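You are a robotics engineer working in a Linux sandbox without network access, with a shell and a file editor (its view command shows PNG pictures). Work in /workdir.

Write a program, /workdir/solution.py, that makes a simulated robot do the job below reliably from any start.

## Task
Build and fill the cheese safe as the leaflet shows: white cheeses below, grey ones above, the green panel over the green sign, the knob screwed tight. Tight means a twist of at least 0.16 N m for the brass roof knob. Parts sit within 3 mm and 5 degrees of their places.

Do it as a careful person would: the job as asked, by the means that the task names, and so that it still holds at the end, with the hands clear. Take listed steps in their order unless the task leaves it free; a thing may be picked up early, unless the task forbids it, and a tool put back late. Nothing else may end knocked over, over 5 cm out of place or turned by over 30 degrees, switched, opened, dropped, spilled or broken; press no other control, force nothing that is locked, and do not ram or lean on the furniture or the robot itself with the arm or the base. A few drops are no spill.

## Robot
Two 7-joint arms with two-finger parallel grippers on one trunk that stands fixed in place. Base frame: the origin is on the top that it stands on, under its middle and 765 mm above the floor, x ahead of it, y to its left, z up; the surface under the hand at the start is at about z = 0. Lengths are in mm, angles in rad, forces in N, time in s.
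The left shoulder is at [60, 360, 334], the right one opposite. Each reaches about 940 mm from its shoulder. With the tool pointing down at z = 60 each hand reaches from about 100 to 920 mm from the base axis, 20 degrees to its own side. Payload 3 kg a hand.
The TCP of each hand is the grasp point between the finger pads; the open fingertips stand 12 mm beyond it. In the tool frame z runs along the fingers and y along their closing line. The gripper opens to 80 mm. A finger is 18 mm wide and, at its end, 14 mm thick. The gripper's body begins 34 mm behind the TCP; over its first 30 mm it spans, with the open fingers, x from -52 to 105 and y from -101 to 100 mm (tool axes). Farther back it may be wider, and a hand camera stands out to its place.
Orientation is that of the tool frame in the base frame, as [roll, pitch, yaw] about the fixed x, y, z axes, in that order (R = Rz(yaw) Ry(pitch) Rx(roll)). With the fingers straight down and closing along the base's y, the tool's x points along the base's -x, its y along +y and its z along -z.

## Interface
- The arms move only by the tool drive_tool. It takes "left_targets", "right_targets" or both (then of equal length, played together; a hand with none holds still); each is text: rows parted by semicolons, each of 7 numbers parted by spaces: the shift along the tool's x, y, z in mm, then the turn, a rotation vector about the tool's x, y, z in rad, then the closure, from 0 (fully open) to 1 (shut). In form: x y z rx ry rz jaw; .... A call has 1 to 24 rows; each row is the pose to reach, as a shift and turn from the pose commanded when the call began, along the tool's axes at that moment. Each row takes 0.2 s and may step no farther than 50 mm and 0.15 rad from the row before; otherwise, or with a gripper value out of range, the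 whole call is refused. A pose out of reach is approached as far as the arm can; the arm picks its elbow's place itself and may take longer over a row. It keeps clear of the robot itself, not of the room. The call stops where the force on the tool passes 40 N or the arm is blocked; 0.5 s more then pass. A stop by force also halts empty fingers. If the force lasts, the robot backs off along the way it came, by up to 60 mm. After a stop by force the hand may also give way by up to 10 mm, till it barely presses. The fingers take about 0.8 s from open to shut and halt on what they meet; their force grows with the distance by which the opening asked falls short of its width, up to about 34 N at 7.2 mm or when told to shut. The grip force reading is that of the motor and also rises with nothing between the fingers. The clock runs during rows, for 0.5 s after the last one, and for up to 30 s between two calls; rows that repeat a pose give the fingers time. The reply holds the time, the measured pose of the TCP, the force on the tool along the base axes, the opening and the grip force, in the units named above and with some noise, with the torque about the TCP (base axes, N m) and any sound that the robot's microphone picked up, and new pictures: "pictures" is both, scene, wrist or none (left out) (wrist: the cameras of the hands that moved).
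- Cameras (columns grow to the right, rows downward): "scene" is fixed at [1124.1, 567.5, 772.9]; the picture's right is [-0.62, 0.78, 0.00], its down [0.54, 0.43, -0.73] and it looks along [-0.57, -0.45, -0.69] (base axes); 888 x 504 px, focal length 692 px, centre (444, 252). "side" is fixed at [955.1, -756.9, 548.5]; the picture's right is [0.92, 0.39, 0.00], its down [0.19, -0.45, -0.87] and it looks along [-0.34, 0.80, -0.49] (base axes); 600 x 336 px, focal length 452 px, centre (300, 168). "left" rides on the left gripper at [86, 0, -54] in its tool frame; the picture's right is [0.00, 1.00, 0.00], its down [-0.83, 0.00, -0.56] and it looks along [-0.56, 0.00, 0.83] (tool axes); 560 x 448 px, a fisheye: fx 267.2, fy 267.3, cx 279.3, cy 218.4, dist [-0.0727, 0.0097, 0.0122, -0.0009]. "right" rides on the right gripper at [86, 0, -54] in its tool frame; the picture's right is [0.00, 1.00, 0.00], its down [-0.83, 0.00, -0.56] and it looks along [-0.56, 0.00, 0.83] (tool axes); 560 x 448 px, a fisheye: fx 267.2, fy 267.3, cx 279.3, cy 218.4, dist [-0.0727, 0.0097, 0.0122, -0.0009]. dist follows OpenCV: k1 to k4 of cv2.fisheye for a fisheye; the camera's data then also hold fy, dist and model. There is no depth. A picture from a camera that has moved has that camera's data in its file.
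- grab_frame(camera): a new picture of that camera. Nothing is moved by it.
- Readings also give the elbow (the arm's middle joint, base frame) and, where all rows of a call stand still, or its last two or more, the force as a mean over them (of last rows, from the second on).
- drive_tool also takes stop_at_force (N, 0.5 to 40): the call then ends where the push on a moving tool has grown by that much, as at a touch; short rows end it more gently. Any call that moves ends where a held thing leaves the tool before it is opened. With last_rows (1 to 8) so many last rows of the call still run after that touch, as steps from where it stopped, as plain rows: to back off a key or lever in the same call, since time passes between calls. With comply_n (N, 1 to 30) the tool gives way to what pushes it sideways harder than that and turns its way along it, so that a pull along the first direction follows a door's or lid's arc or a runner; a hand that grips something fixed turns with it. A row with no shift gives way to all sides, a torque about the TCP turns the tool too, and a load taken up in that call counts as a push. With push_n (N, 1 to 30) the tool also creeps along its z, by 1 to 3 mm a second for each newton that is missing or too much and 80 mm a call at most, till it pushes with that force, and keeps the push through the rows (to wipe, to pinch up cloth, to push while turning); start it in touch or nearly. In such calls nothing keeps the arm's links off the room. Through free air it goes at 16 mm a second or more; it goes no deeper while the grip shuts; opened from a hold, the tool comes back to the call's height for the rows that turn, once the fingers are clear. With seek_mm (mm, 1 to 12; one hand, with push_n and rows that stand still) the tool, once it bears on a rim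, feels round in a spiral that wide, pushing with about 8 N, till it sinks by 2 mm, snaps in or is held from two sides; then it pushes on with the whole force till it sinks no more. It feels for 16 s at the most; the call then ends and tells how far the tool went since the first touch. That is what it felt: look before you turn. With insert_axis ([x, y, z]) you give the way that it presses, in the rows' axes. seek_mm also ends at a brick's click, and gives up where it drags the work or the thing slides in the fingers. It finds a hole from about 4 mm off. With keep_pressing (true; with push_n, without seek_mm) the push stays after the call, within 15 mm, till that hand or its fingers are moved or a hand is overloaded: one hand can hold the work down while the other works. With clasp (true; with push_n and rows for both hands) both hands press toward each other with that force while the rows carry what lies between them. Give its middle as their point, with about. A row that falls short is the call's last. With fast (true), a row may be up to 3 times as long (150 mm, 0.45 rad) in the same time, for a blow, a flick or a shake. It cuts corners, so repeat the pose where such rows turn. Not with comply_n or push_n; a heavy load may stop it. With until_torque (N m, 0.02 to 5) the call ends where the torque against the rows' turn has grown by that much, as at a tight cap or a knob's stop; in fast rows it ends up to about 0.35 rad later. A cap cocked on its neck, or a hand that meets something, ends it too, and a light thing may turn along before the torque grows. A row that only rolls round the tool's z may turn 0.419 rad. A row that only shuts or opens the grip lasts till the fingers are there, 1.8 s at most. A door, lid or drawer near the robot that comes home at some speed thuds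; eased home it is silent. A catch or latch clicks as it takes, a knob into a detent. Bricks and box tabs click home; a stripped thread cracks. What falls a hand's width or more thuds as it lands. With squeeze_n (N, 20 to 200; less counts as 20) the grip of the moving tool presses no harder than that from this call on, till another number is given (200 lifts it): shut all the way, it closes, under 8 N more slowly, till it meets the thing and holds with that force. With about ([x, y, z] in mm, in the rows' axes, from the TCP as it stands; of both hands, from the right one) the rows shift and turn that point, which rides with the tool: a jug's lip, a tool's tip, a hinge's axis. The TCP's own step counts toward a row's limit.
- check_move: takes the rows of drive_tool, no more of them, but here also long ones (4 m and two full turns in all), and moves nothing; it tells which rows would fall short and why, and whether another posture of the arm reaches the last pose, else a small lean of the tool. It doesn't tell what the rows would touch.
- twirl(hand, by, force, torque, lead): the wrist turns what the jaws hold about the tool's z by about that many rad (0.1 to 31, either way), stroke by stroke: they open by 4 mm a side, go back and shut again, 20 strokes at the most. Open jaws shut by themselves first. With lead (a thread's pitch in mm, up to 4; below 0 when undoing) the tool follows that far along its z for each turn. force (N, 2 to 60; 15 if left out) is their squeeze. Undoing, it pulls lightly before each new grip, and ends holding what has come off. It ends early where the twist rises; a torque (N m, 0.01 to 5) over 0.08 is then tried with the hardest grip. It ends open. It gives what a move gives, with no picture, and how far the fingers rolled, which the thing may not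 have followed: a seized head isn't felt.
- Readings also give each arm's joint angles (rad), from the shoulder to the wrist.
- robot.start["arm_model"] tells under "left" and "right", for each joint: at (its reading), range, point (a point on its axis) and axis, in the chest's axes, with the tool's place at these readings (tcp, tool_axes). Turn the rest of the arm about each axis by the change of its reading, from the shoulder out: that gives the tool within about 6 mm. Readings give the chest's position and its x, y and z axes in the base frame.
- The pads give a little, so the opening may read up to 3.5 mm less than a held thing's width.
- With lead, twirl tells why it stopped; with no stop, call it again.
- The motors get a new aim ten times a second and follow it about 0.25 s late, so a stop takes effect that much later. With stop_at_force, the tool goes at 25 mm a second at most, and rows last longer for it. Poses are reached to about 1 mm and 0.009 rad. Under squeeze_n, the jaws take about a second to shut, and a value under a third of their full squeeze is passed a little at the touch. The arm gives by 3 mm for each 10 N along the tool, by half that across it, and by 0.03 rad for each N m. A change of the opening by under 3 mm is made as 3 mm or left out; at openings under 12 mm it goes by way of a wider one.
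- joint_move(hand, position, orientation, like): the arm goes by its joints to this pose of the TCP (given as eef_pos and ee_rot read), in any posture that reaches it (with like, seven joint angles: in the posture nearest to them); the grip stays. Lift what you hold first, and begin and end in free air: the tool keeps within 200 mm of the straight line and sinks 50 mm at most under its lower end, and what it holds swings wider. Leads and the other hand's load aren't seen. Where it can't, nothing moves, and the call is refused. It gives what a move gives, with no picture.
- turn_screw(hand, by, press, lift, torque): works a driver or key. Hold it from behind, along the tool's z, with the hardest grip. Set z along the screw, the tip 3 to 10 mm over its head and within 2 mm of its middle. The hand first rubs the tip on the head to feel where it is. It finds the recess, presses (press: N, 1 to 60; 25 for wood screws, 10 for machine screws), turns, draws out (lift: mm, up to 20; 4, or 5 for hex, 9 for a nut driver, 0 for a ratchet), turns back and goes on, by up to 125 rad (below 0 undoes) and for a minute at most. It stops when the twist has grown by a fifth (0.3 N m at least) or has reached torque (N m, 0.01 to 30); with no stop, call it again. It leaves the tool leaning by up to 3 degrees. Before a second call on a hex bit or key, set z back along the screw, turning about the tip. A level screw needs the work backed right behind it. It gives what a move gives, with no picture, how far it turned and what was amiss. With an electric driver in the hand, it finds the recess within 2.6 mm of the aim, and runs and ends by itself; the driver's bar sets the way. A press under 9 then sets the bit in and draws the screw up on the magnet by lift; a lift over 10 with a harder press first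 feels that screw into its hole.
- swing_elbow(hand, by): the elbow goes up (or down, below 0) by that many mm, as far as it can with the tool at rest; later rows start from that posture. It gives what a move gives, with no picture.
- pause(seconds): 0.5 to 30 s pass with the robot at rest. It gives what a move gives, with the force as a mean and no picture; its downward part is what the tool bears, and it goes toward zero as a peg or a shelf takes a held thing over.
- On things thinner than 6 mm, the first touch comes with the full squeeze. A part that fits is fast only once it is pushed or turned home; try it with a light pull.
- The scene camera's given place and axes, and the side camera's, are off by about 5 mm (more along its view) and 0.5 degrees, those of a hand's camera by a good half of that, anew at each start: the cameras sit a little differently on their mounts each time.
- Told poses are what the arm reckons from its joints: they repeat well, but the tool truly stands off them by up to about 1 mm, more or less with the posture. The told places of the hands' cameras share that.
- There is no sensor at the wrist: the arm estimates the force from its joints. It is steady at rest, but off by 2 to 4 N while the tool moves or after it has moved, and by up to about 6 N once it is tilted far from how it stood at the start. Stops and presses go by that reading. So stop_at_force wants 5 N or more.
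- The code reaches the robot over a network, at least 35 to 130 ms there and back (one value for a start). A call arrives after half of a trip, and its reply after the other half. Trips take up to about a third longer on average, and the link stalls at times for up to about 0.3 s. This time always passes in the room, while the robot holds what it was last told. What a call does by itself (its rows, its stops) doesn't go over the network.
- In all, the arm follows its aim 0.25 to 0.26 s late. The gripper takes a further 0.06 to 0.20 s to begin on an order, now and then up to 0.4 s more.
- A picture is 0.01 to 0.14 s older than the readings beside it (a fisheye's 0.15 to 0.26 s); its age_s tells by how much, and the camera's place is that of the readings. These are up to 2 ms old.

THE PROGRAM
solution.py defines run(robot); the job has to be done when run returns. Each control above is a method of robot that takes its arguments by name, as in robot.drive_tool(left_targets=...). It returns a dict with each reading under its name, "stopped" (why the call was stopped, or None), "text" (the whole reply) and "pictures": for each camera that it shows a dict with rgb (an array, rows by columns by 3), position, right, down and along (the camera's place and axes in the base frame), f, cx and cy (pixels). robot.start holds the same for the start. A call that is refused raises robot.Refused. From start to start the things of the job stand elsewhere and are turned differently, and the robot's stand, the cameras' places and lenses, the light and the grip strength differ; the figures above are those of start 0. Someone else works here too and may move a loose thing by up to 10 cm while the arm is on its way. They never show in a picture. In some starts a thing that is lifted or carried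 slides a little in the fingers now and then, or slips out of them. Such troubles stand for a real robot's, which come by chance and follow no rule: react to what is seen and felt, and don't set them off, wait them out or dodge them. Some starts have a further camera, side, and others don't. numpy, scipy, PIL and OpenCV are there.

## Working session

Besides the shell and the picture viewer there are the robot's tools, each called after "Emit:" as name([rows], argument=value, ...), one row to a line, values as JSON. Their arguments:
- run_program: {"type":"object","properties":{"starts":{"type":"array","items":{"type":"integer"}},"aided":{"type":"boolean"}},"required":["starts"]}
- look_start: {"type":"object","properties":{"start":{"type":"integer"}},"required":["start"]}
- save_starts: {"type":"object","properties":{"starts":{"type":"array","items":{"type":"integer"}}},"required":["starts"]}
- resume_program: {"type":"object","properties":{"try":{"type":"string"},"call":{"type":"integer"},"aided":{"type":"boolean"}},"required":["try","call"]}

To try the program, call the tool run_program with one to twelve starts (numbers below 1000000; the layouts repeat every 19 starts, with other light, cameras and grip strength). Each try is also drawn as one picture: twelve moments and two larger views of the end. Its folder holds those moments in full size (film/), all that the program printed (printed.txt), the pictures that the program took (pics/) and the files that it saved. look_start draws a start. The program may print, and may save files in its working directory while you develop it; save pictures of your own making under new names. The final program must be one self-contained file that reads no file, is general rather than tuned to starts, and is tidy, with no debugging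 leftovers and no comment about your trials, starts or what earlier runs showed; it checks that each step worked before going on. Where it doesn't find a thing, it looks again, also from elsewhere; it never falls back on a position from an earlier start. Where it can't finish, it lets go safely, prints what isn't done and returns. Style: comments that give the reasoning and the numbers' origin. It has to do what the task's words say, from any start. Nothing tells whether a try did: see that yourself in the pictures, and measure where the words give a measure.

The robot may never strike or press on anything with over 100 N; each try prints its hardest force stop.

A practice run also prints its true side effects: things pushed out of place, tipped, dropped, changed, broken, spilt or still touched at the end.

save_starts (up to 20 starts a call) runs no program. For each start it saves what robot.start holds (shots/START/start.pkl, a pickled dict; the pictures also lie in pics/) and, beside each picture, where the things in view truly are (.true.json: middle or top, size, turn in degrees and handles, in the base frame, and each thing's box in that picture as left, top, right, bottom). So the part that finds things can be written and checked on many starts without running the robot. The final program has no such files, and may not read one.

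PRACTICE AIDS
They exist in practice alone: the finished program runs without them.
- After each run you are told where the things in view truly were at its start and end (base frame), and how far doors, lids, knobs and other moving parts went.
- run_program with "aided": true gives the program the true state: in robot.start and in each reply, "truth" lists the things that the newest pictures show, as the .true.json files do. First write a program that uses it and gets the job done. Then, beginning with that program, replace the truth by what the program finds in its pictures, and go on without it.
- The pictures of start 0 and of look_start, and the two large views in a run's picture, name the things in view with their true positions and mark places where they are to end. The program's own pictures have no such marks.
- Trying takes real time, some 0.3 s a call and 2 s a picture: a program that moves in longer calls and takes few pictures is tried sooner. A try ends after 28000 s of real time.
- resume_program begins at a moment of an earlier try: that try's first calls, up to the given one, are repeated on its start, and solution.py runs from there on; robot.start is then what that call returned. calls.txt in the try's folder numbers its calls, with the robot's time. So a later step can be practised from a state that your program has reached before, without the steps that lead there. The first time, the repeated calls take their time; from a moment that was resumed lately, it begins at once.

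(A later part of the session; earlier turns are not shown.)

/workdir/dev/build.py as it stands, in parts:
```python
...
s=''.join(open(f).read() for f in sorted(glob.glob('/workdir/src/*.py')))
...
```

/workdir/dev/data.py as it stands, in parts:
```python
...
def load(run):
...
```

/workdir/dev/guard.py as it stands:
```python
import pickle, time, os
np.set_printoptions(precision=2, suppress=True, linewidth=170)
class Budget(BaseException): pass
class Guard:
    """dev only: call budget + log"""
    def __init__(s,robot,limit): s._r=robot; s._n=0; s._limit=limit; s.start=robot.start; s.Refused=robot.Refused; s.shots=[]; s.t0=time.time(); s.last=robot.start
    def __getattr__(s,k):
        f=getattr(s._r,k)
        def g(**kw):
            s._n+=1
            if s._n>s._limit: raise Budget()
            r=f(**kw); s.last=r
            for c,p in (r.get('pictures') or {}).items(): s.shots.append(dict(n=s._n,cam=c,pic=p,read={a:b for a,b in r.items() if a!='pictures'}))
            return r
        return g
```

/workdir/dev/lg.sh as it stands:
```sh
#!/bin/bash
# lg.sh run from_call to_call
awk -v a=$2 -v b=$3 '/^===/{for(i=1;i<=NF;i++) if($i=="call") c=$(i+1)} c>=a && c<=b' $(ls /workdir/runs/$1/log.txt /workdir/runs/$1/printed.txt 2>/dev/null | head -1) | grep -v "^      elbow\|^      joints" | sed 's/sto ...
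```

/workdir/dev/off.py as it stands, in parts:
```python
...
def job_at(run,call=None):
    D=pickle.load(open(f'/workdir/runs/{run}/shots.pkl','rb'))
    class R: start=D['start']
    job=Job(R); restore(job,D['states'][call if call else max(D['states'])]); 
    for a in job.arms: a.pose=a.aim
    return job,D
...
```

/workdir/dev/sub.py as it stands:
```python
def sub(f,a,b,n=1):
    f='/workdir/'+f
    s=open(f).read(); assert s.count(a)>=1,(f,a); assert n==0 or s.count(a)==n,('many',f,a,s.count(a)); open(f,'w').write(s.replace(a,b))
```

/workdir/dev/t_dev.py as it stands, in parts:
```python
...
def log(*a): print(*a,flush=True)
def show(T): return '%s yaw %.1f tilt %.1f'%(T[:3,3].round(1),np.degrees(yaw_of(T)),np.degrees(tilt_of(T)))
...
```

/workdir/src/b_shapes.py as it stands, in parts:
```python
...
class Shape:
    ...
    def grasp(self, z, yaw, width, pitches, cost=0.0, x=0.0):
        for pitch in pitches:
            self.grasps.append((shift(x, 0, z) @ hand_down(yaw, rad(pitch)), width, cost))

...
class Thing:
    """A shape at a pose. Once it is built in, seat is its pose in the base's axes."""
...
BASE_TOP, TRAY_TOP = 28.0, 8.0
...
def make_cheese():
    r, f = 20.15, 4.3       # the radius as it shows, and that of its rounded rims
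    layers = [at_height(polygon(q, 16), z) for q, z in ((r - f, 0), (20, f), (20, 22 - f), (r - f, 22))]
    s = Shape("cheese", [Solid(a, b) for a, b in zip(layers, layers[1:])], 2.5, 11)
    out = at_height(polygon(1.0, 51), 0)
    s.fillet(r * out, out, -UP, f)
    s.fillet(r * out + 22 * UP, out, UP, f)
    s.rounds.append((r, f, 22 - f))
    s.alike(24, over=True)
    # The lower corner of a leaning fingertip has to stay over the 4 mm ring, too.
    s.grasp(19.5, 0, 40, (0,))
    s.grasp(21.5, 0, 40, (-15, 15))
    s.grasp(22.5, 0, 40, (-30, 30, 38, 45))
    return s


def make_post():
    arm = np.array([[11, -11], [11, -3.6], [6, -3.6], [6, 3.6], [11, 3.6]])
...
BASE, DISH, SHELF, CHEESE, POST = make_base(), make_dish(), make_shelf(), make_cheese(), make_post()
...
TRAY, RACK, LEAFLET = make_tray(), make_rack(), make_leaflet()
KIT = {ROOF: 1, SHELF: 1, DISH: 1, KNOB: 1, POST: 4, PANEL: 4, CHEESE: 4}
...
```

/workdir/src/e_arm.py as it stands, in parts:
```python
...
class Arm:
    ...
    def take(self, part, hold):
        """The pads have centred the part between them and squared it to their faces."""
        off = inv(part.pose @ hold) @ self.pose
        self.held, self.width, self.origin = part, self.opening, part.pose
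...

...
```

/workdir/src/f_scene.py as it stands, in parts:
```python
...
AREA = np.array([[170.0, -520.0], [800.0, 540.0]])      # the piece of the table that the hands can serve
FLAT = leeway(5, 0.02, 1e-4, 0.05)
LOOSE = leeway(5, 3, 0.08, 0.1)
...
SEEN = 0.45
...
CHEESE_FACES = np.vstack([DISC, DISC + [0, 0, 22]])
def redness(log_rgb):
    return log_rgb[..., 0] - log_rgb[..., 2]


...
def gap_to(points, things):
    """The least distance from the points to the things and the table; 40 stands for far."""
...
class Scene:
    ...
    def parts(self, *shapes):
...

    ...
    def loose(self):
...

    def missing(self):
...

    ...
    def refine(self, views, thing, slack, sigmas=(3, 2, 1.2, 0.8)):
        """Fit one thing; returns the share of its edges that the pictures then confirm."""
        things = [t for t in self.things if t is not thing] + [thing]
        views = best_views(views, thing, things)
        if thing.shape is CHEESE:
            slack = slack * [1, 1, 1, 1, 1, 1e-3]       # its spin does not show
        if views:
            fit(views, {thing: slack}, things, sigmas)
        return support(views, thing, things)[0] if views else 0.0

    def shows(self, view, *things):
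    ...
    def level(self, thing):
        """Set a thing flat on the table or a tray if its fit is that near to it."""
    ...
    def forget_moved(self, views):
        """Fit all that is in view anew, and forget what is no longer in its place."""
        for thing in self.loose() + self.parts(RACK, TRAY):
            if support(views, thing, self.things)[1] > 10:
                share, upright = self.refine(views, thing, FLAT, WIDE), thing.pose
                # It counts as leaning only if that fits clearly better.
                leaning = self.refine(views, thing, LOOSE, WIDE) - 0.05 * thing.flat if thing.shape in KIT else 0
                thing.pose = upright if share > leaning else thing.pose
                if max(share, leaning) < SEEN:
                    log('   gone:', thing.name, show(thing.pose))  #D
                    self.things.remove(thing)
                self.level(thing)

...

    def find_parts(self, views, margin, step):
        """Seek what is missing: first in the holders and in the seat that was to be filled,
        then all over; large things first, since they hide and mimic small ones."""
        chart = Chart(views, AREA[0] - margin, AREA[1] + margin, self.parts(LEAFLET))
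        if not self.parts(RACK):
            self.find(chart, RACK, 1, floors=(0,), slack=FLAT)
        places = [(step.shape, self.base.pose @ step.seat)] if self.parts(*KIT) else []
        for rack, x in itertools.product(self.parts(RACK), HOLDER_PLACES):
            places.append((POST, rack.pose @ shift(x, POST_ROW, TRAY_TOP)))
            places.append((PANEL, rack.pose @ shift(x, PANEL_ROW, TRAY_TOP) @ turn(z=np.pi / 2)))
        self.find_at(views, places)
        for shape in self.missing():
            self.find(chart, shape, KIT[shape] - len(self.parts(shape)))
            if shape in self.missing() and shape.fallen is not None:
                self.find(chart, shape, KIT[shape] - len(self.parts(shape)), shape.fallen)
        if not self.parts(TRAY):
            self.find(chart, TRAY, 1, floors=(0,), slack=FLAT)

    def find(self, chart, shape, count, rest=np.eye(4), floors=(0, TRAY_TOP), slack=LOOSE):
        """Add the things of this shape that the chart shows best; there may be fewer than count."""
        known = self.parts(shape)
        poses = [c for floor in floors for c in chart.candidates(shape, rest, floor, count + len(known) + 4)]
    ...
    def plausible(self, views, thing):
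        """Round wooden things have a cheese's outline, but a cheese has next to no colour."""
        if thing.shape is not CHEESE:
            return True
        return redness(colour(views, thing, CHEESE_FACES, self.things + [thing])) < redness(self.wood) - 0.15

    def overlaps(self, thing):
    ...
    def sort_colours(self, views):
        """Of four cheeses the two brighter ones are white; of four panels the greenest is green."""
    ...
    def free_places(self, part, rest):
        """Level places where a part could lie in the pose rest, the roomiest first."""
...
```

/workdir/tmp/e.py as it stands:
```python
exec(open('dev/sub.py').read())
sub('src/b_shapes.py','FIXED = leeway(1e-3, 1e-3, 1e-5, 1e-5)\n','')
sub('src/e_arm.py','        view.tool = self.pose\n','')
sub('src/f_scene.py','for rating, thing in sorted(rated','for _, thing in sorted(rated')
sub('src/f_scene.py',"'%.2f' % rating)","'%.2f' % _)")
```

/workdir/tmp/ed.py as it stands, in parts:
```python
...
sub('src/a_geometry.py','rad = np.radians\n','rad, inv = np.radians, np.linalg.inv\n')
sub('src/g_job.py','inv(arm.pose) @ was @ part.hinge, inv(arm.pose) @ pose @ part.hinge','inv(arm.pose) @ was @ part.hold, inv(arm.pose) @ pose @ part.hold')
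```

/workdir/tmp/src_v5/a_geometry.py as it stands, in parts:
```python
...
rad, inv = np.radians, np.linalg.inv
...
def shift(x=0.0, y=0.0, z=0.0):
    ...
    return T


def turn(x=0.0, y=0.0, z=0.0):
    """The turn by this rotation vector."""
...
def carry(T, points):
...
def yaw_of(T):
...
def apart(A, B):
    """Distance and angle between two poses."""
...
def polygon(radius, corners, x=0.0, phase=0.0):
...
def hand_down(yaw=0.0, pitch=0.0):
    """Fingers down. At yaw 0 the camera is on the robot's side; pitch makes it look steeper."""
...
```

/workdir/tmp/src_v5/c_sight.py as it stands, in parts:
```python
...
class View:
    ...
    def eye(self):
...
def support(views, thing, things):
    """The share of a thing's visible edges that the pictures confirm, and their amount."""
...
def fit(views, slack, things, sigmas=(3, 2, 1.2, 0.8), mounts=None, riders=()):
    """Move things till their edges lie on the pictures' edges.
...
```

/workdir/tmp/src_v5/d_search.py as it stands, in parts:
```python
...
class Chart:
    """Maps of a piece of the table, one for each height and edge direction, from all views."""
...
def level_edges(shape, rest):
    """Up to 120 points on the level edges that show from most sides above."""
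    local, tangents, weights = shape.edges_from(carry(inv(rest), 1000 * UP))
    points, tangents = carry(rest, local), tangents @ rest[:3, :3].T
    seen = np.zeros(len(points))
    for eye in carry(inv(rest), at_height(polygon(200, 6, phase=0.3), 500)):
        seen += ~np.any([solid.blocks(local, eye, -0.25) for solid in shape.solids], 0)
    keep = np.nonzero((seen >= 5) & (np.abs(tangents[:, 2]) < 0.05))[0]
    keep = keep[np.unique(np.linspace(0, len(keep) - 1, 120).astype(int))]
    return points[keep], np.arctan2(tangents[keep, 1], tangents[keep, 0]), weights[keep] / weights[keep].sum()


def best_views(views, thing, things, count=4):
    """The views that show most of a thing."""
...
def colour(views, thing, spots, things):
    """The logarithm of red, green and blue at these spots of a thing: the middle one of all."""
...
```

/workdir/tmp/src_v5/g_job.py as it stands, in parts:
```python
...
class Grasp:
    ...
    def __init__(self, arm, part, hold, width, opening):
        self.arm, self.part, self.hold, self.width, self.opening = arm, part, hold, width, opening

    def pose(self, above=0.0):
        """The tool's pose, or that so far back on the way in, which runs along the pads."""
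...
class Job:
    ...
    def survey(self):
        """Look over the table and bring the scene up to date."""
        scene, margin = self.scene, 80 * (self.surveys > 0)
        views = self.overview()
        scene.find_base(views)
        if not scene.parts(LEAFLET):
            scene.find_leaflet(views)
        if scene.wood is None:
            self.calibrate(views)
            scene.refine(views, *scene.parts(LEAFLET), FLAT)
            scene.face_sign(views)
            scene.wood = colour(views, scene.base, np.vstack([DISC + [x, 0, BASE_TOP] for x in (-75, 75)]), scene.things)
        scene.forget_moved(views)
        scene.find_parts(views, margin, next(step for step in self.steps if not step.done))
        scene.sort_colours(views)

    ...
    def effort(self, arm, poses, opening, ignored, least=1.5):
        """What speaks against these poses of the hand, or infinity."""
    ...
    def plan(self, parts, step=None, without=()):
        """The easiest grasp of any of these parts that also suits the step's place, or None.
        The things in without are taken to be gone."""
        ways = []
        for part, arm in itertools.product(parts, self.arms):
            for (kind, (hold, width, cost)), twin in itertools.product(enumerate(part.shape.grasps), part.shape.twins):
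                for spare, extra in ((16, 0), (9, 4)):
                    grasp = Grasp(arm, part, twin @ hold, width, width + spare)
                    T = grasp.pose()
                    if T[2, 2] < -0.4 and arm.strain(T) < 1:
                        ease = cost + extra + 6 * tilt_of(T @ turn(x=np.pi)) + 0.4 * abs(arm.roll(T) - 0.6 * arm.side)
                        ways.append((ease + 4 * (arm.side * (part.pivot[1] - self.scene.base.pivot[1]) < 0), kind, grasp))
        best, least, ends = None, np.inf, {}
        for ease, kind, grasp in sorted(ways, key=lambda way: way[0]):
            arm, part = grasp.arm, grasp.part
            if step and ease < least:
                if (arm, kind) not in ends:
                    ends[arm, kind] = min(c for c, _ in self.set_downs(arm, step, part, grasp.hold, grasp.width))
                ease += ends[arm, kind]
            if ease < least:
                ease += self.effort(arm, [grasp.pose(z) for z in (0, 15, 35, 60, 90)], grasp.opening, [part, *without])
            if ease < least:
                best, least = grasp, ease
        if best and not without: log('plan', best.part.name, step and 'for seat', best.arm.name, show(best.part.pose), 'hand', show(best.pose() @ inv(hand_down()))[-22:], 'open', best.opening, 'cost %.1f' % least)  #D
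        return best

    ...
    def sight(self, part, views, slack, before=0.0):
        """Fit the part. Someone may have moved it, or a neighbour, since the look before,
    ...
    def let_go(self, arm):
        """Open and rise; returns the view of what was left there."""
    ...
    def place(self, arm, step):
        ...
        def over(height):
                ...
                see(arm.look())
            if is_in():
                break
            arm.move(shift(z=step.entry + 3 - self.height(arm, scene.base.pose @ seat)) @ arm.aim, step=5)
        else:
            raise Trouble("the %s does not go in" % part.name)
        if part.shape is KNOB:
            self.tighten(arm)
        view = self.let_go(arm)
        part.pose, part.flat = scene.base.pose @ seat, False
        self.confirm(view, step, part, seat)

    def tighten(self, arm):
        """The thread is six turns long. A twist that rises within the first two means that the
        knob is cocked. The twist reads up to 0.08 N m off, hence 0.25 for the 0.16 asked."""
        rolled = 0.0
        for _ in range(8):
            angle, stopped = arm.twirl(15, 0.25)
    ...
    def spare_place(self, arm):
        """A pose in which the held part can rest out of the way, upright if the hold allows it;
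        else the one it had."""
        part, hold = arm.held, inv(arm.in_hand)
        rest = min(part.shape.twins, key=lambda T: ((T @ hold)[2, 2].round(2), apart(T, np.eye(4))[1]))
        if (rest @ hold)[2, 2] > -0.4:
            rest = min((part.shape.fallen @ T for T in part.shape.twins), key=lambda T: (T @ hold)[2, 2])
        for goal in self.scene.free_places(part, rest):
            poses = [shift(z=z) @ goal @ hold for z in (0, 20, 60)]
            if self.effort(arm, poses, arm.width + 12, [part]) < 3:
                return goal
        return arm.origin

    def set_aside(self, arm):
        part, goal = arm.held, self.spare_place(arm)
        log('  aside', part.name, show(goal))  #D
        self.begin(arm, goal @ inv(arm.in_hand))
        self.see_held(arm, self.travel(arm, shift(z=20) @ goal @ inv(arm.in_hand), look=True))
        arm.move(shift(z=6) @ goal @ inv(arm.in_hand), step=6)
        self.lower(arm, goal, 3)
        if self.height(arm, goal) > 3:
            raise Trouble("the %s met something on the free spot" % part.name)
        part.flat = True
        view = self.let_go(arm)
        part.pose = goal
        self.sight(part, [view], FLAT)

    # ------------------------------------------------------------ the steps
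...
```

```bash
cd /workdir && cp -r src tmp/src_v5b && cat > tmp/e1.py <<'E'
exec(open('dev/sub.py').read())
sub('src/d_search.py','''    keep = np.nonzero((seen >= 5) & (np.abs(tangents[:, 2]) < 0.05))[0]
''','''    # The outline of a rounded part shifts with the eye, so it is never hidden by the part itself.
    sharp, slope = np.arange(len(points)) < len(shape.points), np.abs(tangents[:, 2])
    keep = np.nonzero(np.where(sharp, (seen >= 5) & (slope < 0.05), slope < 0.5))[0]
''')
sub('src/b_shapes.py','''    s.grasp(22.5, 0, 40, (-30, 30, 38, 45))
''','''    s.grasp(22.5, 0, 40, (-30, 30, 38, 45))
    # After a fall it may stand on its rim. It is then taken from above and tipped over.
    s.fallen = shift(z=20) @ turn(y=np.pi / 2) @ shift(*-s.pivot)
    s.grasp(11, 0, 40, (75, 90, 105), cost=25)
''')
sub('src/f_scene.py','''        views = best_views(views, thing, things)
        if thing.shape is CHEESE:
            slack = slack * [1, 1, 1, 1, 1, 1e-3]       # its spin does not show
        if views:
            fit(views, {thing: slack}, things, sigmas)
        return support(views, thing, things)[0] if views else 0.0
''','''        views, old = best_views(views, thing, things), thing.pose
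        if not views:
            return 0.0
        fit(views, {thing: slack}, things, sigmas)
        if thing.shape is CHEESE:       # its spin does not show
            thing.pose = thing.pose @ turn(z=-yaw_of(inv(old) @ thing.pose))
        return support(views, thing, things)[0]
''')
sub('src/f_scene.py','''                if max(share, leaning) < SEEN:
''','''                if max(share, leaning) < SEEN or not self.plausible(views, thing):
''')
sub('src/f_scene.py','''        for shape in self.missing():
            self.find(chart, shape, KIT[shape] - len(self.parts(shape)))
            if shape in self.missing() and shape.fallen is not None:
                self.find(chart, shape, KIT[shape] - len(self.parts(shape)), shape.fallen)
        if not self.parts(TRAY):
            self.find(chart, TRAY, 1, floors=(0,), slack=FLAT)
''','''        for shape in self.missing():
            self.find(chart, shape, np.eye(4), (0, TRAY_TOP))
        if not self.parts(TRAY):
            self.find(chart, TRAY, np.eye(4), (0,), FLAT)
        # What was dropped may have toppled, or have landed on something; a fit makes up for 5 mm.
        for floors in ((0, TRAY_TOP), range(18, 80, 10)) * fallen:
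            for shape in self.missing():
                for rest in [shape.fallen] * (shape.fallen is not None) + [np.eye(4)] * (floors[0] > 0):
                    self.find(chart, shape, rest, floors)
''')
E
sed -n '/def find_parts/,/def find_at/p' src/f_scene.py >/dev/null; echo ok
```

```text
ok
```

```bash
cd /workdir && cat > tmp/e1.py <<'E'
exec(open('dev/sub.py').read())
sub('src/d_search.py','''    keep = np.nonzero((seen >= 5) & (np.abs(tangents[:, 2]) < 0.05))[0]
''','''    # The outline of a rounded part shifts with the eye, so the part itself never hides it.
    sharp, slope = np.arange(len(points)) < len(shape.points), np.abs(tangents[:, 2])
    keep = np.nonzero(np.where(sharp, (seen >= 5) & (slope < 0.05), slope < 0.5))[0]
''')
sub('src/b_shapes.py','''    s.grasp(22.5, 0, 40, (-30, 30, 38, 45))
''','''    s.grasp(22.5, 0, 40, (-30, 30, 38, 45))
    # After a fall it may stand on its rim. It is then taken from above and tipped over.
    s.fallen = shift(z=20) @ turn(y=np.pi / 2) @ shift(*-s.pivot)
    s.grasp(11, 0, 40, (75, 90, 105), cost=25)
''')
sub('src/f_scene.py','''        views = best_views(views, thing, things)
        if thing.shape is CHEESE:
            slack = slack * [1, 1, 1, 1, 1, 1e-3]       # its spin does not show
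        if views:
            fit(views, {thing: slack}, things, sigmas)
        return support(views, thing, things)[0] if views else 0.0
''','''        views, old = best_views(views, thing, things), thing.pose
        if not views:
            return 0.0
        fit(views, {thing: slack}, things, sigmas)
        if thing.shape is CHEESE:       # its spin does not show
            thing.pose = thing.pose @ turn(z=-yaw_of(inv(old) @ thing.pose))
        return support(views, thing, things)[0]
''')
sub('src/f_scene.py','''                if max(share, leaning) < SEEN:
''','''                if max(share, leaning) < SEEN or not self.plausible(views, thing):
''')
sub('src/f_scene.py','''    def find_parts(self, views, margin, step):
        """Seek what is missing: first in the holders and in the seat that was to be filled,
        then all over; large things first, since they hide and mimic small ones."""
        chart = Chart(views, AREA[0] - margin, AREA[1] + margin, self.parts(LEAFLET))
        if not self.parts(RACK):
            self.find(chart, RACK, 1, floors=(0,), slack=FLAT)
''','''    def find_parts(self, views, step, again):
        """Seek what is missing: first in the holders and in the seat that was to be filled,
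        then all over; large things first, since they hide and mimic small ones."""
        chart = Chart(views, AREA[0] - 80 * again, AREA[1] + 80 * again, self.parts(LEAFLET))
        self.find(chart, RACK, np.eye(4), (0,), FLAT)
''')
sub('src/f_scene.py','''        for shape in self.missing():
            self.find(chart, shape, KIT[shape] - len(self.parts(shape)))
            if shape in self.missing() and shape.fallen is not None:
                self.find(chart, shape, KIT[shape] - len(self.parts(shape)), shape.fallen)
        if not self.parts(TRAY):
            self.find(chart, TRAY, 1, floors=(0,), slack=FLAT)

    def find(self, chart, shape, count, rest=np.eye(4), floors=(0, TRAY_TOP), slack=LOOSE):
        """Add the things of this shape that the chart shows best; there may be fewer than count."""
        known = self.parts(shape)
''','''        for shape in KIT:
            self.find(chart, shape, np.eye(4), (0, TRAY_TOP))
        self.find(chart, TRAY, np.eye(4), (0,), FLAT)
        # What was dropped may have toppled, or have landed on something. A fit makes up for 5 mm.
        for shape in self.missing() if again else ():
            raised = range(18, 80, 10)
            for rest, floors in ((shape.fallen, (0, TRAY_TOP)), (np.eye(4), raised), (shape.fallen, raised)):
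                if rest is not None:
                    self.find(chart, shape, rest, floors)

    def find(self, chart, shape, rest, floors, slack=LOOSE):
        """Add the missing things of this shape that the chart shows best in the pose rest."""
        known = self.parts(shape)
        count = KIT.get(shape, 1) - len(known)
        if not count:
            return
''')
sub('src/f_scene.py','''        """Round wooden things have a cheese's outline, but a cheese has next to no colour."""
        if thing.shape is not CHEESE:
            return True
        return redness(colour(views, thing, CHEESE_FACES, self.things + [thing])) < redness(self.wood) - 0.15
''','''        """Whether a thing whose edges fit is really there."""
        others = [t for t in self.things if t is not thing]
        views = best_views(views, thing, others + [thing])
        # On wickerwork or print any outline finds edges. 6 mm beside a true thing it finds
        # 25 to 62 % of those that it finds on it.
        guesses = [thing] + [Thing(thing.shape, shift(x, y) @ thing.pose) for x, y in polygon(6, 3, phase=0.4)]
        share, *beside = (support(views, guess, others + [guess])[0] for guess in guesses)
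        if np.mean(beside) > 0.75 * share or gap_to(thing.skin, others) > TRAY_TOP + 3:
            log('   implausible', thing.name, show(thing.pose), '%.2f %.2f' % (share, np.mean(beside)))  #D
            return False
        # Round wooden things have a cheese's outline, but a cheese has next to no colour.
        return thing.shape is not CHEESE or (
            redness(colour(views, thing, CHEESE_FACES, others + [thing])) < redness(self.wood) - 0.15)
''')
sub('src/g_job.py','''        scene, margin = self.scene, 80 * (self.surveys > 0)
''','''        scene, again = self.scene, self.surveys > 0
''')
sub('src/g_job.py','''scene.find_parts(views, margin, next(step for step in self.steps if not step.done))''','''scene.find_parts(views, next(step for step in self.steps if not step.done), again)''')
sub('src/g_job.py','''        if (rest @ hold)[2, 2] > -0.4:
            rest = min((part.shape.fallen @ T for T in part.shape.twins), key=lambda T: (T @ hold)[2, 2])
''','''        if (rest @ hold)[2, 2] > -0.4 and part.shape is CHEESE:
            # From 23 degrees on, a cheese on its rim falls onto its face once it is let go.
            rest = hand_down(0, rad(45)) @ arm.in_hand
            rest = shift(*-carry(rest, CHEESE.pivot)[:2], -carry(rest, CHEESE.skin)[:, 2].min()) @ rest
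        elif (rest @ hold)[2, 2] > -0.4:
            rest = min((part.shape.fallen @ T for T in part.shape.twins), key=lambda T: (T @ hold)[2, 2])
''')
sub('src/g_job.py','''        part.flat = True
        view = self.let_go(arm)
        part.pose = goal
        self.sight(part, [view], FLAT)
''','''        view = self.let_go(arm)
        part.pose = goal
        self.scene.level(part)
        if part.flat:
            self.sight(part, [view], FLAT)
        else:
            self.scene.things.remove(part)
            self.unsure = True
''')
E
python tmp/e1.py && cat > tmp/b4.py <<'E'
exec(open('dev/off.py').read())
job,D=job_at('034_start66',151); V,_,D=load('034_start66')
for lo,hi in ((151,170),(174,190),(199,214)):
    job,_=job_at('034_start66',151); sc=job.scene
    for a in job.arms:
        if a.held: sc.things.remove(a.held); a.held=None
    vs=[v for v in V if lo<v.n<=hi]; t=time.time()
    sc.forget_moved(vs); print('forgot',time.time()-t); sc.find_parts(vs,job.steps[5],True); sc.sort_colours(vs); print(time.time()-t,sc.missing())
c=sc.things[-1]; print(c.name,c.pose.round(2),c.flat)
print(job.plan([c],job.steps[5])); g=job.plan([c]); print(g)
E
python tmp/b4.py
```

```text
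forgot 5.432977199554443
   tried [0.4]
   implausible cheese [ 777.1 -492.2    0.8] yaw -0.0 tilt 0.4 0.66 0.61
   implausible cheese [ 768.9 -487.9    8.9] yaw 0.0 tilt 0.6 0.60 0.60
   implausible cheese [ 771.9 -461.     8.1] yaw -0.0 tilt 0.9 0.56 0.49
   implausible cheese [ 784.9 -482.5    2.1] yaw 0.0 tilt 0.6 0.65 0.60
   implausible cheese [ 771.  -466.6   -3.1] yaw -0.0 tilt 2.1 0.54 0.52
   implausible cheese [ 773.5 -503.4    8.9] yaw -0.0 tilt 0.5 0.68 0.67
   implausible cheese [ 776.2 -570.7   -0.8] yaw 0.0 tilt 0.2 0.71 0.63
   implausible cheese [ 754.2 -451.1    7.1] yaw 0.0 tilt 1.7 0.55 0.50
   implausible cheese [ 801.4 -516.6   26.6] yaw -1.9 tilt 88.2 0.62 0.47
   implausible cheese [ 808.2 -521.2   18.4] yaw -0.5 tilt 88.6 0.61 0.47
   found cheese [525.5 119.6  20. ] yaw 172.2 tilt 90.0 1.23
8.505142450332642 []
forgot 6.25751519203186
   tried [0.43]
   implausible cheese [ 721.  -445.5    1.3] yaw -0.0 tilt 1.1 0.71 0.67
   implausible cheese [ 720.4 -439.7    9.3] yaw -0.0 tilt 0.9 0.70 0.63
   implausible cheese [ 322.9 -550.3    7.1] yaw -0.0 tilt 3.9 0.64 0.63
   implausible cheese [ 736.5 -467.8   -0.6] yaw 0.0 tilt 0.4 0.68 0.68
   implausible cheese [ 748.8 -464.9    0.1] yaw 0.0 tilt 0.6 0.74 0.67
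   implausible cheese [ 735.1 -461.     6.4] yaw 0.0 tilt 2.8 0.67 0.65
   implausible cheese [ 696.6 -479.9    5.8] yaw -0.0 tilt 4.7 0.61 0.61
   implausible cheese [ 718.  -476.1   -0.4] yaw -0.0 tilt 1.3 0.70 0.66
   found cheese [504.  122.2  20. ] yaw -7.5 tilt 90.0 1.23
9.740544080734253 []
forgot 5.791471004486084
   tried [0.44]
   implausible cheese [ 727.2 -433.8   -0.8] yaw 0.0 tilt 0.7 0.73 0.71
   implausible cheese [ 755.7 -397.7    9.2] yaw -0.0 tilt 1.4 0.61 0.56
   implausible cheese [ 724.4 -429.7    6.2] yaw 0.0 tilt 3.5 0.71 0.70
   found cheese [525.6 119.1  20. ] yaw 170.9 tilt 90.0 1.17
8.804356813430786 []
grey cheese [[ -0.    -0.16  -0.99 525.64]
 [  0.    -0.99   0.16 119.11]
 [ -1.     0.     0.    20.  ]
 [  0.     0.     0.     1.  ]] True
None
None
```

```bash
cd /workdir && cat > tmp/e2.py <<'E'
exec(open('dev/sub.py').read())
sub('src/b_shapes.py','''    # After a fall it may stand on its rim. It is then taken from above and tipped over.
    s.fallen = shift(z=20) @ turn(y=np.pi / 2) @ shift(*-s.pivot)
    s.grasp(11, 0, 40, (75, 90, 105), cost=25)
''','''    # After a fall it may stand on its rim. It is then taken by the rim and tipped over; where
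    # there is no room for that, it is first carried into the open by its faces.
    s.fallen = shift(z=20) @ turn(y=np.pi / 2) @ shift(*-s.pivot)
    s.grasp(11, 0, 40, (75, 90, 105), cost=25)
    s.grasps.append((shift(z=11) @ hand_down(0, np.pi / 2) @ turn(z=np.pi / 2), 22, 45))
''')
E
python tmp/e2.py && python dev/build.py guard.py t_dev.py && echo '{"steps":6,"resume":["034_start66",151],"budget":330,"echo":5000}' > tmp/cfg.json
```

```text
1962 lines
```

Emit:
resume_program(try="034_start66", call=151)

```text
start 66: the program ran to its end; ended at 728 s after 179 calls; force stops 0; side effects: none; picture: runs/035_start66/film.png
truly, at the start (base frame, mm): cheese safe base middle [517.0, -12.0, 14.0], turned 87.0 degrees; goat cheese dish middle [624.0, -198.0, 26.0], turned 89.0 degrees; cheese safe shelf middle [603.0, -337.0, 48.0], turned 89.0 degrees; white goat cheese middle [612.0, 241.0, 19.0], turned 82.0 degrees; white goat cheese middle [474.0, 248.0, 19.0], turned 89.0 degrees; ash goat cheese middle [554.0, 246.0, 19.0], turned 89.0 degrees; ash goat cheese middle [353.0, 207.0, 17.0], turned 153.0 degrees; grooved corner post middle [635.0, 304.0, 66.0], turned 89.0 degrees; grooved corner post middle [555.0, 306.0, 66.0], turned 89.0 degrees; grooved corner post middle [475.0, 308.0, 66.0], turned 89.0 degrees; grooved corner post middle [395.0, 310.0, 66.0], turned 89.0 degrees; plain gauze panel middle [397.0, 413.0, 55.0], turned 89.0 degrees; plain gauze panel middle [477.0, 412.0, 55.0], turned 89.0 degrees; plain gauze panel middle [637.0, 408.0, 55.0], turned 89.0 degrees; green gauze panel middle [557.0, 410.0, 55.0], turned 89.0 degrees; cheese safe roof middle [337.0, -330.0, 33.0], turned -156.0 degrees
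truly, at the end (base frame, mm): cheese safe base middle [517.0, -12.0, 14.0], turned 87.0 degrees; goat cheese dish middle [517.0, -12.0, 41.0], turned 87.0 degrees; cheese safe shelf middle [517.0, -11.0, 63.0], turned 87.0 degrees; white goat cheese middle [515.0, -42.0, 42.0], turned 35.0 degrees; white goat cheese middle [518.0, 19.0, 42.0], turned -4.0 degrees; ash goat cheese middle [427.0, 249.0, 28.0], turned 60.0 degrees; ash goat cheese middle [515.0, -42.0, 85.0], turned 178.0 degrees; grooved corner post middle [635.0, 304.0, 66.0], turned 89.0 degrees; grooved corner post middle [555.0, 306.0, 66.0], turned 89.0 degrees; grooved corner post middle [475.0, 308.0, 66.0], turned 89.0 degrees; grooved corner post middle [395.0, 310.0, 66.0], turned 89.0 degrees; plain gauze panel middle [397.0, 413.0, 55.0], turned 89.0 degrees; plain gauze panel middle [477.0, 412.0, 55.0], turned 89.0 degrees; plain gauze panel middle [637.0, 408.0, 55.0], turned 89.0 degrees; green gauze panel middle [557.0, 410.0, 55.0], turned 89.0 degrees; cheese safe roof middle [337.0, -330.0, 33.0], turned -156.0 degrees
 90.0 hand ] yaw -120.2 tilt 45.0 open 38 cost 50.5
      joints [ 0.5  0.   0.1  2.7 -1.2  0.9 -0.6] [426. 248. 127.] swing 0.00
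  look 0.65 [-0.4  0.1  0. ] [-0.  -0.  -0.4]
  look 0.65 [ 0.3 -0.1  0. ] [-0.  -0.   0.3]
  between 0.62 [ 0.  -0.5  0. ] [-0.1 -0.1 -0. ]
  grip 21.7 17.9 [-3.1  2.1 -0.6]
  held 0.70 [-0.4  0.8 -0. ] [ 0. -0.  0.] 
  aside grey cheese [435.5 242.5  28. ] yaw 150.1 tilt 90.0
      joints [ 0.5  0.3  0.1  2.6 -1.4  0.8 -0.3] [426. 248.  48.] swing 0.02
  held 0.67 [-0. -0. -0.] [-0. -0.  0.] 
  down: h 0.7 [-2.5  0.6 -1.6]
  look 0.66 [ 0.7 -0.7  0. ] [-0.  -0.   0.1]
=== advance grey cheese call 299 t 667 real 419
plan grey cheese None left [436.3 241.8  28. ] yaw 150.1 tilt 90.0 hand ] yaw -119.9 tilt 45.0 open 38 cost 50.5
      joints [ 0.4  0.1  0.1  2.7 -1.2  0.9 -0.5] [426. 247. 127.] swing 0.01
  look 0.66 [-0.1  0.1  0. ] [0.  0.  0.4]
  look 0.67 [-0.  0.  0.] [-0.  -0.  -0.1]
  between 0.71 [-0.  -0.4 -0. ] [ 0.1  0.1 -0.1]
  grip 21.7 18.4 [-2.8  1.4 -0.7]
  held 0.68 [-0.4  0.8  0. ] [ 0. -0. -0.] 
  aside grey cheese [435.5 242.5  28. ] yaw 150.2 tilt 90.0
      joints [ 0.4  0.3  0.1  2.6 -1.4  0.8 -0.3] [426. 248.  48.] swing 0.03
  held 0.66 [-0.  0.  0.] [ 0.  0. -0.] 
  down: h 0.7 [-3.4  1.6 -0.8]
  look 0.66 [ 0.5 -1.   0. ] [-0.  -0.   0.3]
=== advance grey cheese call 313 t 693 real 453
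plan grey cheese None left [436.  241.5  28. ] yaw 150.3 tilt 90.0 hand ] yaw -119.7 tilt 45.0 open 38 cost 50.5
      joints [ 0.4  0.1  0.1  2.7 -1.2  0.9 -0.6] [427. 247. 128.] swing 0.01
  look 0.66 [-0.3 -0.2  0. ] [-0.  -0.  -0.7]
  look 0.67 [0.1 0.1 0. ] [-0.  -0.   0.4]
  between 0.66 [ 0.3 -0.1  0. ] [-0.  -0.1  0.1]
  grip 21.7 17.9 [-3.2  0.8  0.1]
  held 0.67 [0.1 0.8 0. ] [ 0.1  0.  -0. ] 
  aside grey cheese [435.5 242.5  28. ] yaw 150.4 tilt 90.0
      joints [ 0.5  0.3  0.1  2.6 -1.3  0.8 -0.3] [426. 248.  49.] swing 0.02
  held 0.66 [-0.  0.  0.] [ 0. -0. -0.] 
  down: h 0.9 [-3.2  0.3 -1.5]
  look 0.65 [1.  0.2 0. ] [-0.  -0.  -0.2]
=== advance grey cheese call 327 t 719 real 488
plan grey cheese None left [436.5 242.7  28. ] yaw 149.9 tilt 90.0 hand ] yaw -120.1 tilt 45.0 open 38 cost 50.5
      joints [ 0.5  0.1  0.1  2.7 -1.2  0.9 -0.6] [428. 249. 127.] swing 0.01
  look 0.67 [0.2 0.2 0. ] [-0.  -0.  -0.2]
  look 0.66 [-0.2 -0.3  0. ] [-0.  -0.   0.3]
BUDGET call 331
done 5/16 real 500 calls 331 ['the grey cheese is not in the hand as it was@211', 'the grey cheese is not in the hand as it was@222']
```

```bash
cd /workdir && bash dev/lg.sh 035_start66 151 285 | grep -v implaus | head -70
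```

```text
=== take_stock call 151 t 341 real 0
 tried [0.37]
 found cheese [525.4 119.4 20.] yaw 171.6 tilt 90.0 1.19
=== advance grey cheese call 170 t 373 real 43
plan grey cheese None left [525.4 119.4 20.] yaw 171.6 tilt 90.0 hand .] yaw -98.4 tilt 0.0 open 38 cost 45.7
 look 0.70 [-0.2 -0.2 0.] [-0. -0. -0.2]
 look 0.61 [0.2 -0.2 0.] [-0. -0. -0.3]
 between 0.47 [0.1 0.2 -0.] [0. 0.3 0.3]
 grip 21.7 17.9 [-1.9 -0.2 -0.3]
 held 0.79 [2.3 0.8 0.] [0. 0. -0.] 
 aside grey cheese [515.5 242.5 28.] yaw 105.2 tilt 90.0
 held 0.72 [0.2 -0. -0.] [-0. 0. 0.] 
 down: h 0.9 [-3.7 1.4 -1.7]
=== take_stock call 185 t 415 real 94
 tried [0.43]
 found cheese [516.2 242.2 28.] yaw 148.4 tilt 90.0 1.18
=== advance grey cheese call 202 t 447 real 133
plan grey cheese None left [516.2 242.2 28.] yaw 148.4 tilt 90.0 hand] yaw -121.6 tilt 45.0 open 38 cost 50.5
 look 0.70 [-0.4 0.4 0.] [-0. -0. 1.4]
 look 0.65 [0.1 -0.2 0.] [-0. -0. 0.3]
 between 0.66 [0.2 -0.5 0.] [-0.1 -0.1 -0.1]
 grip 21.7 18.2 [-3.1 0.4 0.]
 held 0.26 [-6.5 -0.4 9.1] [0. 0. -0.] SLID 0.37
grey cheese: the grey cheese is not in the hand as it was; looking again.
=== take_stock call 211 t 481 real 168
=== advance grey cheese call 219 t 498 real 194
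 aside grey cheese [451.5 253.5 28.] yaw -149.9 tilt 90.0
 held 0.15 [-12. 0.9 15.7] [0. -0. 0.] SLID 0.26
grey cheese: the grey cheese is not in the hand as it was; looking again.
=== take_stock call 222 t 508 real 209
=== advance grey cheese call 232 t 526 real 237
 aside grey cheese [435.5 242.5 28.] yaw 150.1 tilt 90.0
 held 0.21 [-12.2 0.7 15.5] [-0. 0. 0.] SLID 0.46
 stop: touch r2 short [-0.1 -0.4 0.8] [0. 0.1 -0.2] F [-3.5 1.8 0.1] T [-0.17, -0.31, -0.41] 
 down: h 1.9 [-3.5 1.8 0.1]
 look 0.67 [-0.5 -0.3 0.] [-0. -0. -0.6]
=== take_stock call 239 t 542 real 261
=== advance grey cheese call 256 t 574 real 301
plan grey cheese None left [435.1 242.1 28.] yaw 148.8 tilt 90.0 hand] yaw -121.2 tilt 45.0 open 38 cost 50.5
 look 0.67 [-0.3 0.3 0.] [-0. -0. 0.5]
 look 0.72 [0.2 0.1 0.] [-0. -0. 0.3]
 between 0.71 [0. -0.4 0.] [-0. -0. -0.]
 grip 21.7 18.4 [-4.1 1.5 0.9]
 held 0.69 [-0.6 0.8 -0.] [0. -0. -0.] 
 aside grey cheese [435.5 242.5 28.] yaw 149.6 tilt 90.0
 held 0.66 [-0. -0. 0.] [0. 0. -0.] 
 down: h 0.3 [-3.1 0.9 0.]
 look 0.63 [1.4 0.4 0.] [-0. -0. -0.1]
=== advance grey cheese call 271 t 614 real 349
plan grey cheese None left [436.9 242.9 28.] yaw 149.9 tilt 90.0 hand] yaw -120.1 tilt 45.0 open 38 cost 50.5
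 look 0.65 [-0.4 0.1 0.] [-0. -0. 0.1]
 look 0.66 [0.1 0.1 0.] [-0. -0. 0.2]
 between 0.66 [0.2 -0.5 0.] [-0.1 -0.1 -0.1]
 grip 21.7 18.1 [-2.6 -0.1 0.4]
 held 0.69 [-0.2 0.8 0.] [-0. -0. -0.] 
 aside grey cheese [435.5 242.5 28.] yaw 150.1 tilt 90.0
 held 0.68 [-0. -0. 0.] [0. -0. -0.] 
 down: h 0.3 [-3. 1.4 -0.1]
 look 0.67 [0.2 0.2 0.] [-0. -0. -0.2]
=== advance grey cheese call 285 t 640 real 386
plan grey cheese None left [435.7 242.7 28.] yaw 149.8 tilt 90.0 hand] yaw -120.2 tilt 45.0 open 38 cost 50.5
 look 0.65 [-0.4 0.1 0.] [-0. -0. -0.4]
 look 0.65 [0.3 -0.1 0.] [-0. -0. 0.3]
 between 0.62 [0. -0.5 0.] [-0.1 -0.1 -0.]
 grip 21.7 17.9 [-3.1 2.1 -0.6]
 held 0.70 [-0.4 0.8 -0.] [0. -0. 0.] 
 aside grey cheese [435.5 242.5 28.] yaw 150.1 tilt 90.0
 held 0.67 [-0. -0. -0.] [-0. -0. 0.] 
 down: h 0.7 [-2.5 0.6 -1.6]
 look 0.66 [0.7 -0.7 0.] [-0. -0. 0.1]
```

```bash
cd /workdir && cat > tmp/e3.py <<'E'
exec(open('dev/sub.py').read())
sub('src/g_job.py','''        self.arm, self.part, self.hold, self.width, self.opening = arm, part, hold, width, opening
''','''        self.arm, self.part, self.hold, self.width, self.opening = arm, part, hold, width, opening
        self.effort = np.inf
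''')
sub('src/g_job.py','''                best, least = grasp, ease
        if best and not without: log(''','''                best, least, grasp.effort = grasp, ease, ease
        if best and not without and not best.part.hold is not None: log(''')
sub('src/g_job.py','''        """A pose in which the held part can rest out of the way, upright if the hold allows it;
        else the one it had."""
''','''        """A pose in which the held part can rest out of the way and is easy to take again,
        upright if the hold allows it; else the one it had."""
''')
sub('src/g_job.py','''        if (rest @ hold)[2, 2] > -0.4 and part.shape is CHEESE:
''','''        if (rest @ hold)[2, 2] > -0.4 and part.shape is CHEESE and arm.width > 30:
''')
sub('src/g_job.py','''        for goal in self.scene.free_places(part, rest):
            poses = [shift(z=z) @ goal @ hold for z in (0, 20, 60)]
            if self.effort(arm, poses, arm.width + 12, [part]) < 3:
                return goal
        return arm.origin
''','''        rated, held = [], part.pose
        for goal in self.scene.free_places(part, rest):
            if any(np.all(np.less(apart(goal, other), (60, 0.6))) for _, other in rated):
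                continue
            if self.effort(arm, [shift(z=z) @ goal @ hold for z in (0, 20, 60)], arm.width + 12, [part]) < 3:
                part.pose = goal
                grasp, part.pose = self.plan([part]), held
                rated.append((grasp.effort if grasp else np.inf, goal))
                log('    spot', show(goal), '%.1f' % rated[-1][0])  #D
                # Grasps that suit an upright part cost less than 15.
                if rated[-1][0] < 15 or len(rated) == 20:
                    break
        return min(rated, key=lambda place: place[0])[1] if rated else arm.origin
''')
E
python tmp/e3.py && cat > tmp/b5.py <<'E'
exec(open('dev/off.py').read())
job,D=job_at('035_start66',170); sc=job.scene
c=[t for t in sc.loose() if t.shape is CHEESE and abs(t.pose[2,2])<.3][0]
t=time.time(); g=job.plan([c]); print(time.time()-t)
a=g.arm; a.pose=g.pose(); a.opening=g.width; a.take(c,g.hold)
t=time.time(); goal=job.spare_place(a); print(show(goal),time.time()-t)
c.pose=goal; c.hold=None; a.held=None
g=job.plan([c]); a=g.arm; a.pose=g.pose(); a.opening=g.width; a.take(c,g.hold)
t=time.time(); goal=job.spare_place(a); print(show(goal),time.time()-t)
E
python tmp/b5.py
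```

```text
plan grey cheese None left [525.4 119.4  20. ] yaw 171.6 tilt 90.0 hand . ] yaw -98.4 tilt 0.0 open 38 cost 45.7
1.6751344203948975
    spot [533. 248.  28.] yaw 180.0 tilt 90.0 48.2
    spot [597. 248.  28.] yaw 180.0 tilt 90.0 46.8
    spot [650. 157.  20.] yaw 90.0 tilt 90.0 25.3
    spot [650. 179.  20.] yaw -90.0 tilt 90.0 25.3
    spot [677. 168.  20.] yaw 180.0 tilt 90.0 34.5
    spot [640.5 173.5  20. ] yaw -30.0 tilt 90.0 31.8
    spot [586. 157.  20.] yaw 90.0 tilt 90.0 25.2
    spot [586. 179.  20.] yaw -90.0 tilt 90.0 25.2
    spot [522. 157.  20.] yaw 90.0 tilt 90.0 26.4
    spot [522. 179.  20.] yaw -90.0 tilt 90.0 26.4
    spot [611.5 173.5  20. ] yaw -150.0 tilt 90.0 29.9
    spot [579.5 162.5  20. ] yaw 150.0 tilt 90.0 29.9
    spot [560.5 173.5  20. ] yaw -30.0 tilt 90.0 29.9
    spot [531.5 173.5  20. ] yaw -150.0 tilt 90.0 28.3
    spot [515.5 162.5  20. ] yaw 150.0 tilt 90.0 29.2
    spot [496.5 173.5  20. ] yaw -30.0 tilt 90.0 29.2
    spot [ 480.5 -253.5   28. ] yaw 30.0 tilt 90.0 26.9
    spot [ 499.5 -242.5   28. ] yaw -150.0 tilt 90.0 26.9
    spot [ 506. -259.   28.] yaw 90.0 tilt 90.0 26.8
    spot [ 506. -237.   28.] yaw -90.0 tilt 90.0 26.8
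[586. 157.  20.] yaw 90.0 tilt 90.0 21.36928367614746
plan grey cheese None left [586. 157.  20.] yaw 90.0 tilt 90.0 hand 0.] yaw -90.0 tilt 0.0 open 56 cost 25.2
    spot [582.1 241.3  19.2] yaw 60.0 tilt 45.0 31.0
    spot [589.9 241.3  19.2] yaw 120.0 tilt 45.0 30.9
    spot [518.1 241.3  19.2] yaw 60.0 tilt 45.0 31.0
    spot [525.9 241.3  19.2] yaw 120.0 tilt 45.0 31.0
    spot [438.1 241.3  19.2] yaw 60.0 tilt 45.0 31.1
    spot [445.9 241.3  19.2] yaw 120.0 tilt 45.0 31.0
    spot [656.7 171.9  11.2] yaw -150.0 tilt 45.0 0.6
[656.7 171.9  11.2] yaw -150.0 tilt 45.0 12.49734878540039
```

```bash
cd /workdir && python dev/build.py guard.py t_dev.py && echo '{"steps":6,"resume":["034_start66",151],"budget":300,"echo":0}' > tmp/cfg.json
```

```text
1971 lines
```

Emit:
resume_program(try="034_start66", call=151)

```text
start 66: the program ran to its end; ended at 391 s after 21 calls; force stops 0; side effects: none; picture: runs/036_start66/film.png
truly, at the start (base frame, mm): cheese safe base middle [517.0, -12.0, 14.0], turned 87.0 degrees; goat cheese dish middle [624.0, -198.0, 26.0], turned 89.0 degrees; cheese safe shelf middle [603.0, -337.0, 48.0], turned 89.0 degrees; white goat cheese middle [612.0, 241.0, 19.0], turned 82.0 degrees; white goat cheese middle [474.0, 248.0, 19.0], turned 89.0 degrees; ash goat cheese middle [554.0, 246.0, 19.0], turned 89.0 degrees; ash goat cheese middle [353.0, 207.0, 17.0], turned 153.0 degrees; grooved corner post middle [635.0, 304.0, 66.0], turned 89.0 degrees; grooved corner post middle [555.0, 306.0, 66.0], turned 89.0 degrees; grooved corner post middle [475.0, 308.0, 66.0], turned 89.0 degrees; grooved corner post middle [395.0, 310.0, 66.0], turned 89.0 degrees; plain gauze panel middle [397.0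, 413.0, 55.0], turned 89.0 degrees; plain gauze panel middle [477.0, 412.0, 55.0], turned 89.0 degrees; plain gauze panel middle [637.0, 408.0, 55.0], turned 89.0 degrees; green gauze panel middle [557.0, 410.0, 55.0], turned 89.0 degrees; cheese safe roof middle [337.0, -330.0, 33.0], turned -156.0 degrees
truly, at the end (base frame, mm): cheese safe base middle [517.0, -12.0, 14.0], turned 87.0 degrees; goat cheese dish middle [517.0, -12.0, 41.0], turned 87.0 degrees; cheese safe shelf middle [517.0, -11.0, 63.0], turned 87.0 degrees; white goat cheese middle [515.0, -42.0, 42.0], turned 35.0 degrees; ash goat cheese middle [519.0, 18.0, 85.0], turned -95.0 degrees; ash goat cheese middle [516.0, -42.0, 85.0], turned 178.0 degrees; grooved corner post middle [635.0, 304.0, 66.0], turned 89.0 degrees; grooved corner post middle [555.0, 306.0, 66.0], turned 89.0 degrees; grooved corner post middle [475.0, 308.0, 66.0], turned 89.0 degrees; grooved corner post middle [395.0, 310.0, 66.0], turned 89.0 degrees; plain gauze panel middle [397.0, 414.0, 55.0], turned 89.0 degrees; plain gauze panel middle [477.0, 412.0, 55.0], turned 89.0 degrees; plain gauze panel middle [637.0, 408.0, 55.0], turned 89.0 degrees; green gauze panel middle [557.0, 410.0, 55.0], turned 89.0 degrees; cheese safe roof middle [337.0, -330.0, 33.0], turned -156.0 degrees; brass roof knob middle [535.0, -164.0, 24.0], turned 89.0 degrees
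done 6/16 real 57 calls 172 ['the left arm did not arrive (something holds it back)@153', 'the left arm is at the end of its reach@154']
```

```bash
cd /workdir && bash dev/lg.sh 036_start66 151 400 | grep -v "implaus\|spot" | head -70
```

```text
=== take_stock call 151 t 344 real 0
grey cheese: the left arm did not arrive (something holds it back); looking again.
=== take_stock call 153 t 350 real 7
 stop: stopped in row 5 (left hand): the arm was blocked; the commanded pose is now the measured one short [-163.7 -241.7 -51.5] [-20.3 2.5 63.3] F [-1.5 -1.9 0.8] T [0.2
grey cheese: the left arm is at the end of its reach; looking again.
=== take_stock call 154 t 351 real 10
=== advance grey cheese call 163 t 368 real 32
 held 0.69 [-1.3 -0. 0.7] [-0. -0. -0.] SLID 0.71
 safe 0.68 [-0.6 1.5 0.4] [-0.3 -0.1 0.3]
 settled [-0. 0.3 7.] [-0. 0.1 -0.2]
 down: h 0.2 [1.1 -1.8 1.3]
 safe 0.68 [-0.2 -0.1 -0.2] [-0. 0. -0.1]
 check 0.78 free 0.73 [0.8 0.2 -0.1] [1.6 0.4 -0.]
done 6/16 real 57 calls 172 ['the left arm did not arrive (something holds it back)@153', 'the left arm is at the end of its reach@154']
```

```bash
cd /workdir && wc -l runs/035_start66/calls.txt runs/036_start66/calls.txt; sed -n '149,153p;169,171p' runs/035_start66/calls.txt | cut -c1-150; sed -n '149,153p' runs/036_start66/calls.txt | cut -c1-150; echo '{"steps":6,"resume":["035_start66",170],"budget":300,"echo":0}' > tmp/cfg.json
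```

```text
  330 runs/035_start66/calls.txt
  172 runs/036_start66/calls.txt
  502 total
149 334.9 s drive_tool
150 337.1 s drive_tool
151 341.1 s drive_tool
152 342.1 s drive_tool
153 344.7 s drive_tool
169 372.0 s drive_tool
170 372.9 s drive_tool
171 390.6 s drive_tool
149 334.9 s drive_tool
150 337.1 s drive_tool
151 343.7 s drive_tool
152 346.3 s drive_tool
153 349.5 s drive_tool
```

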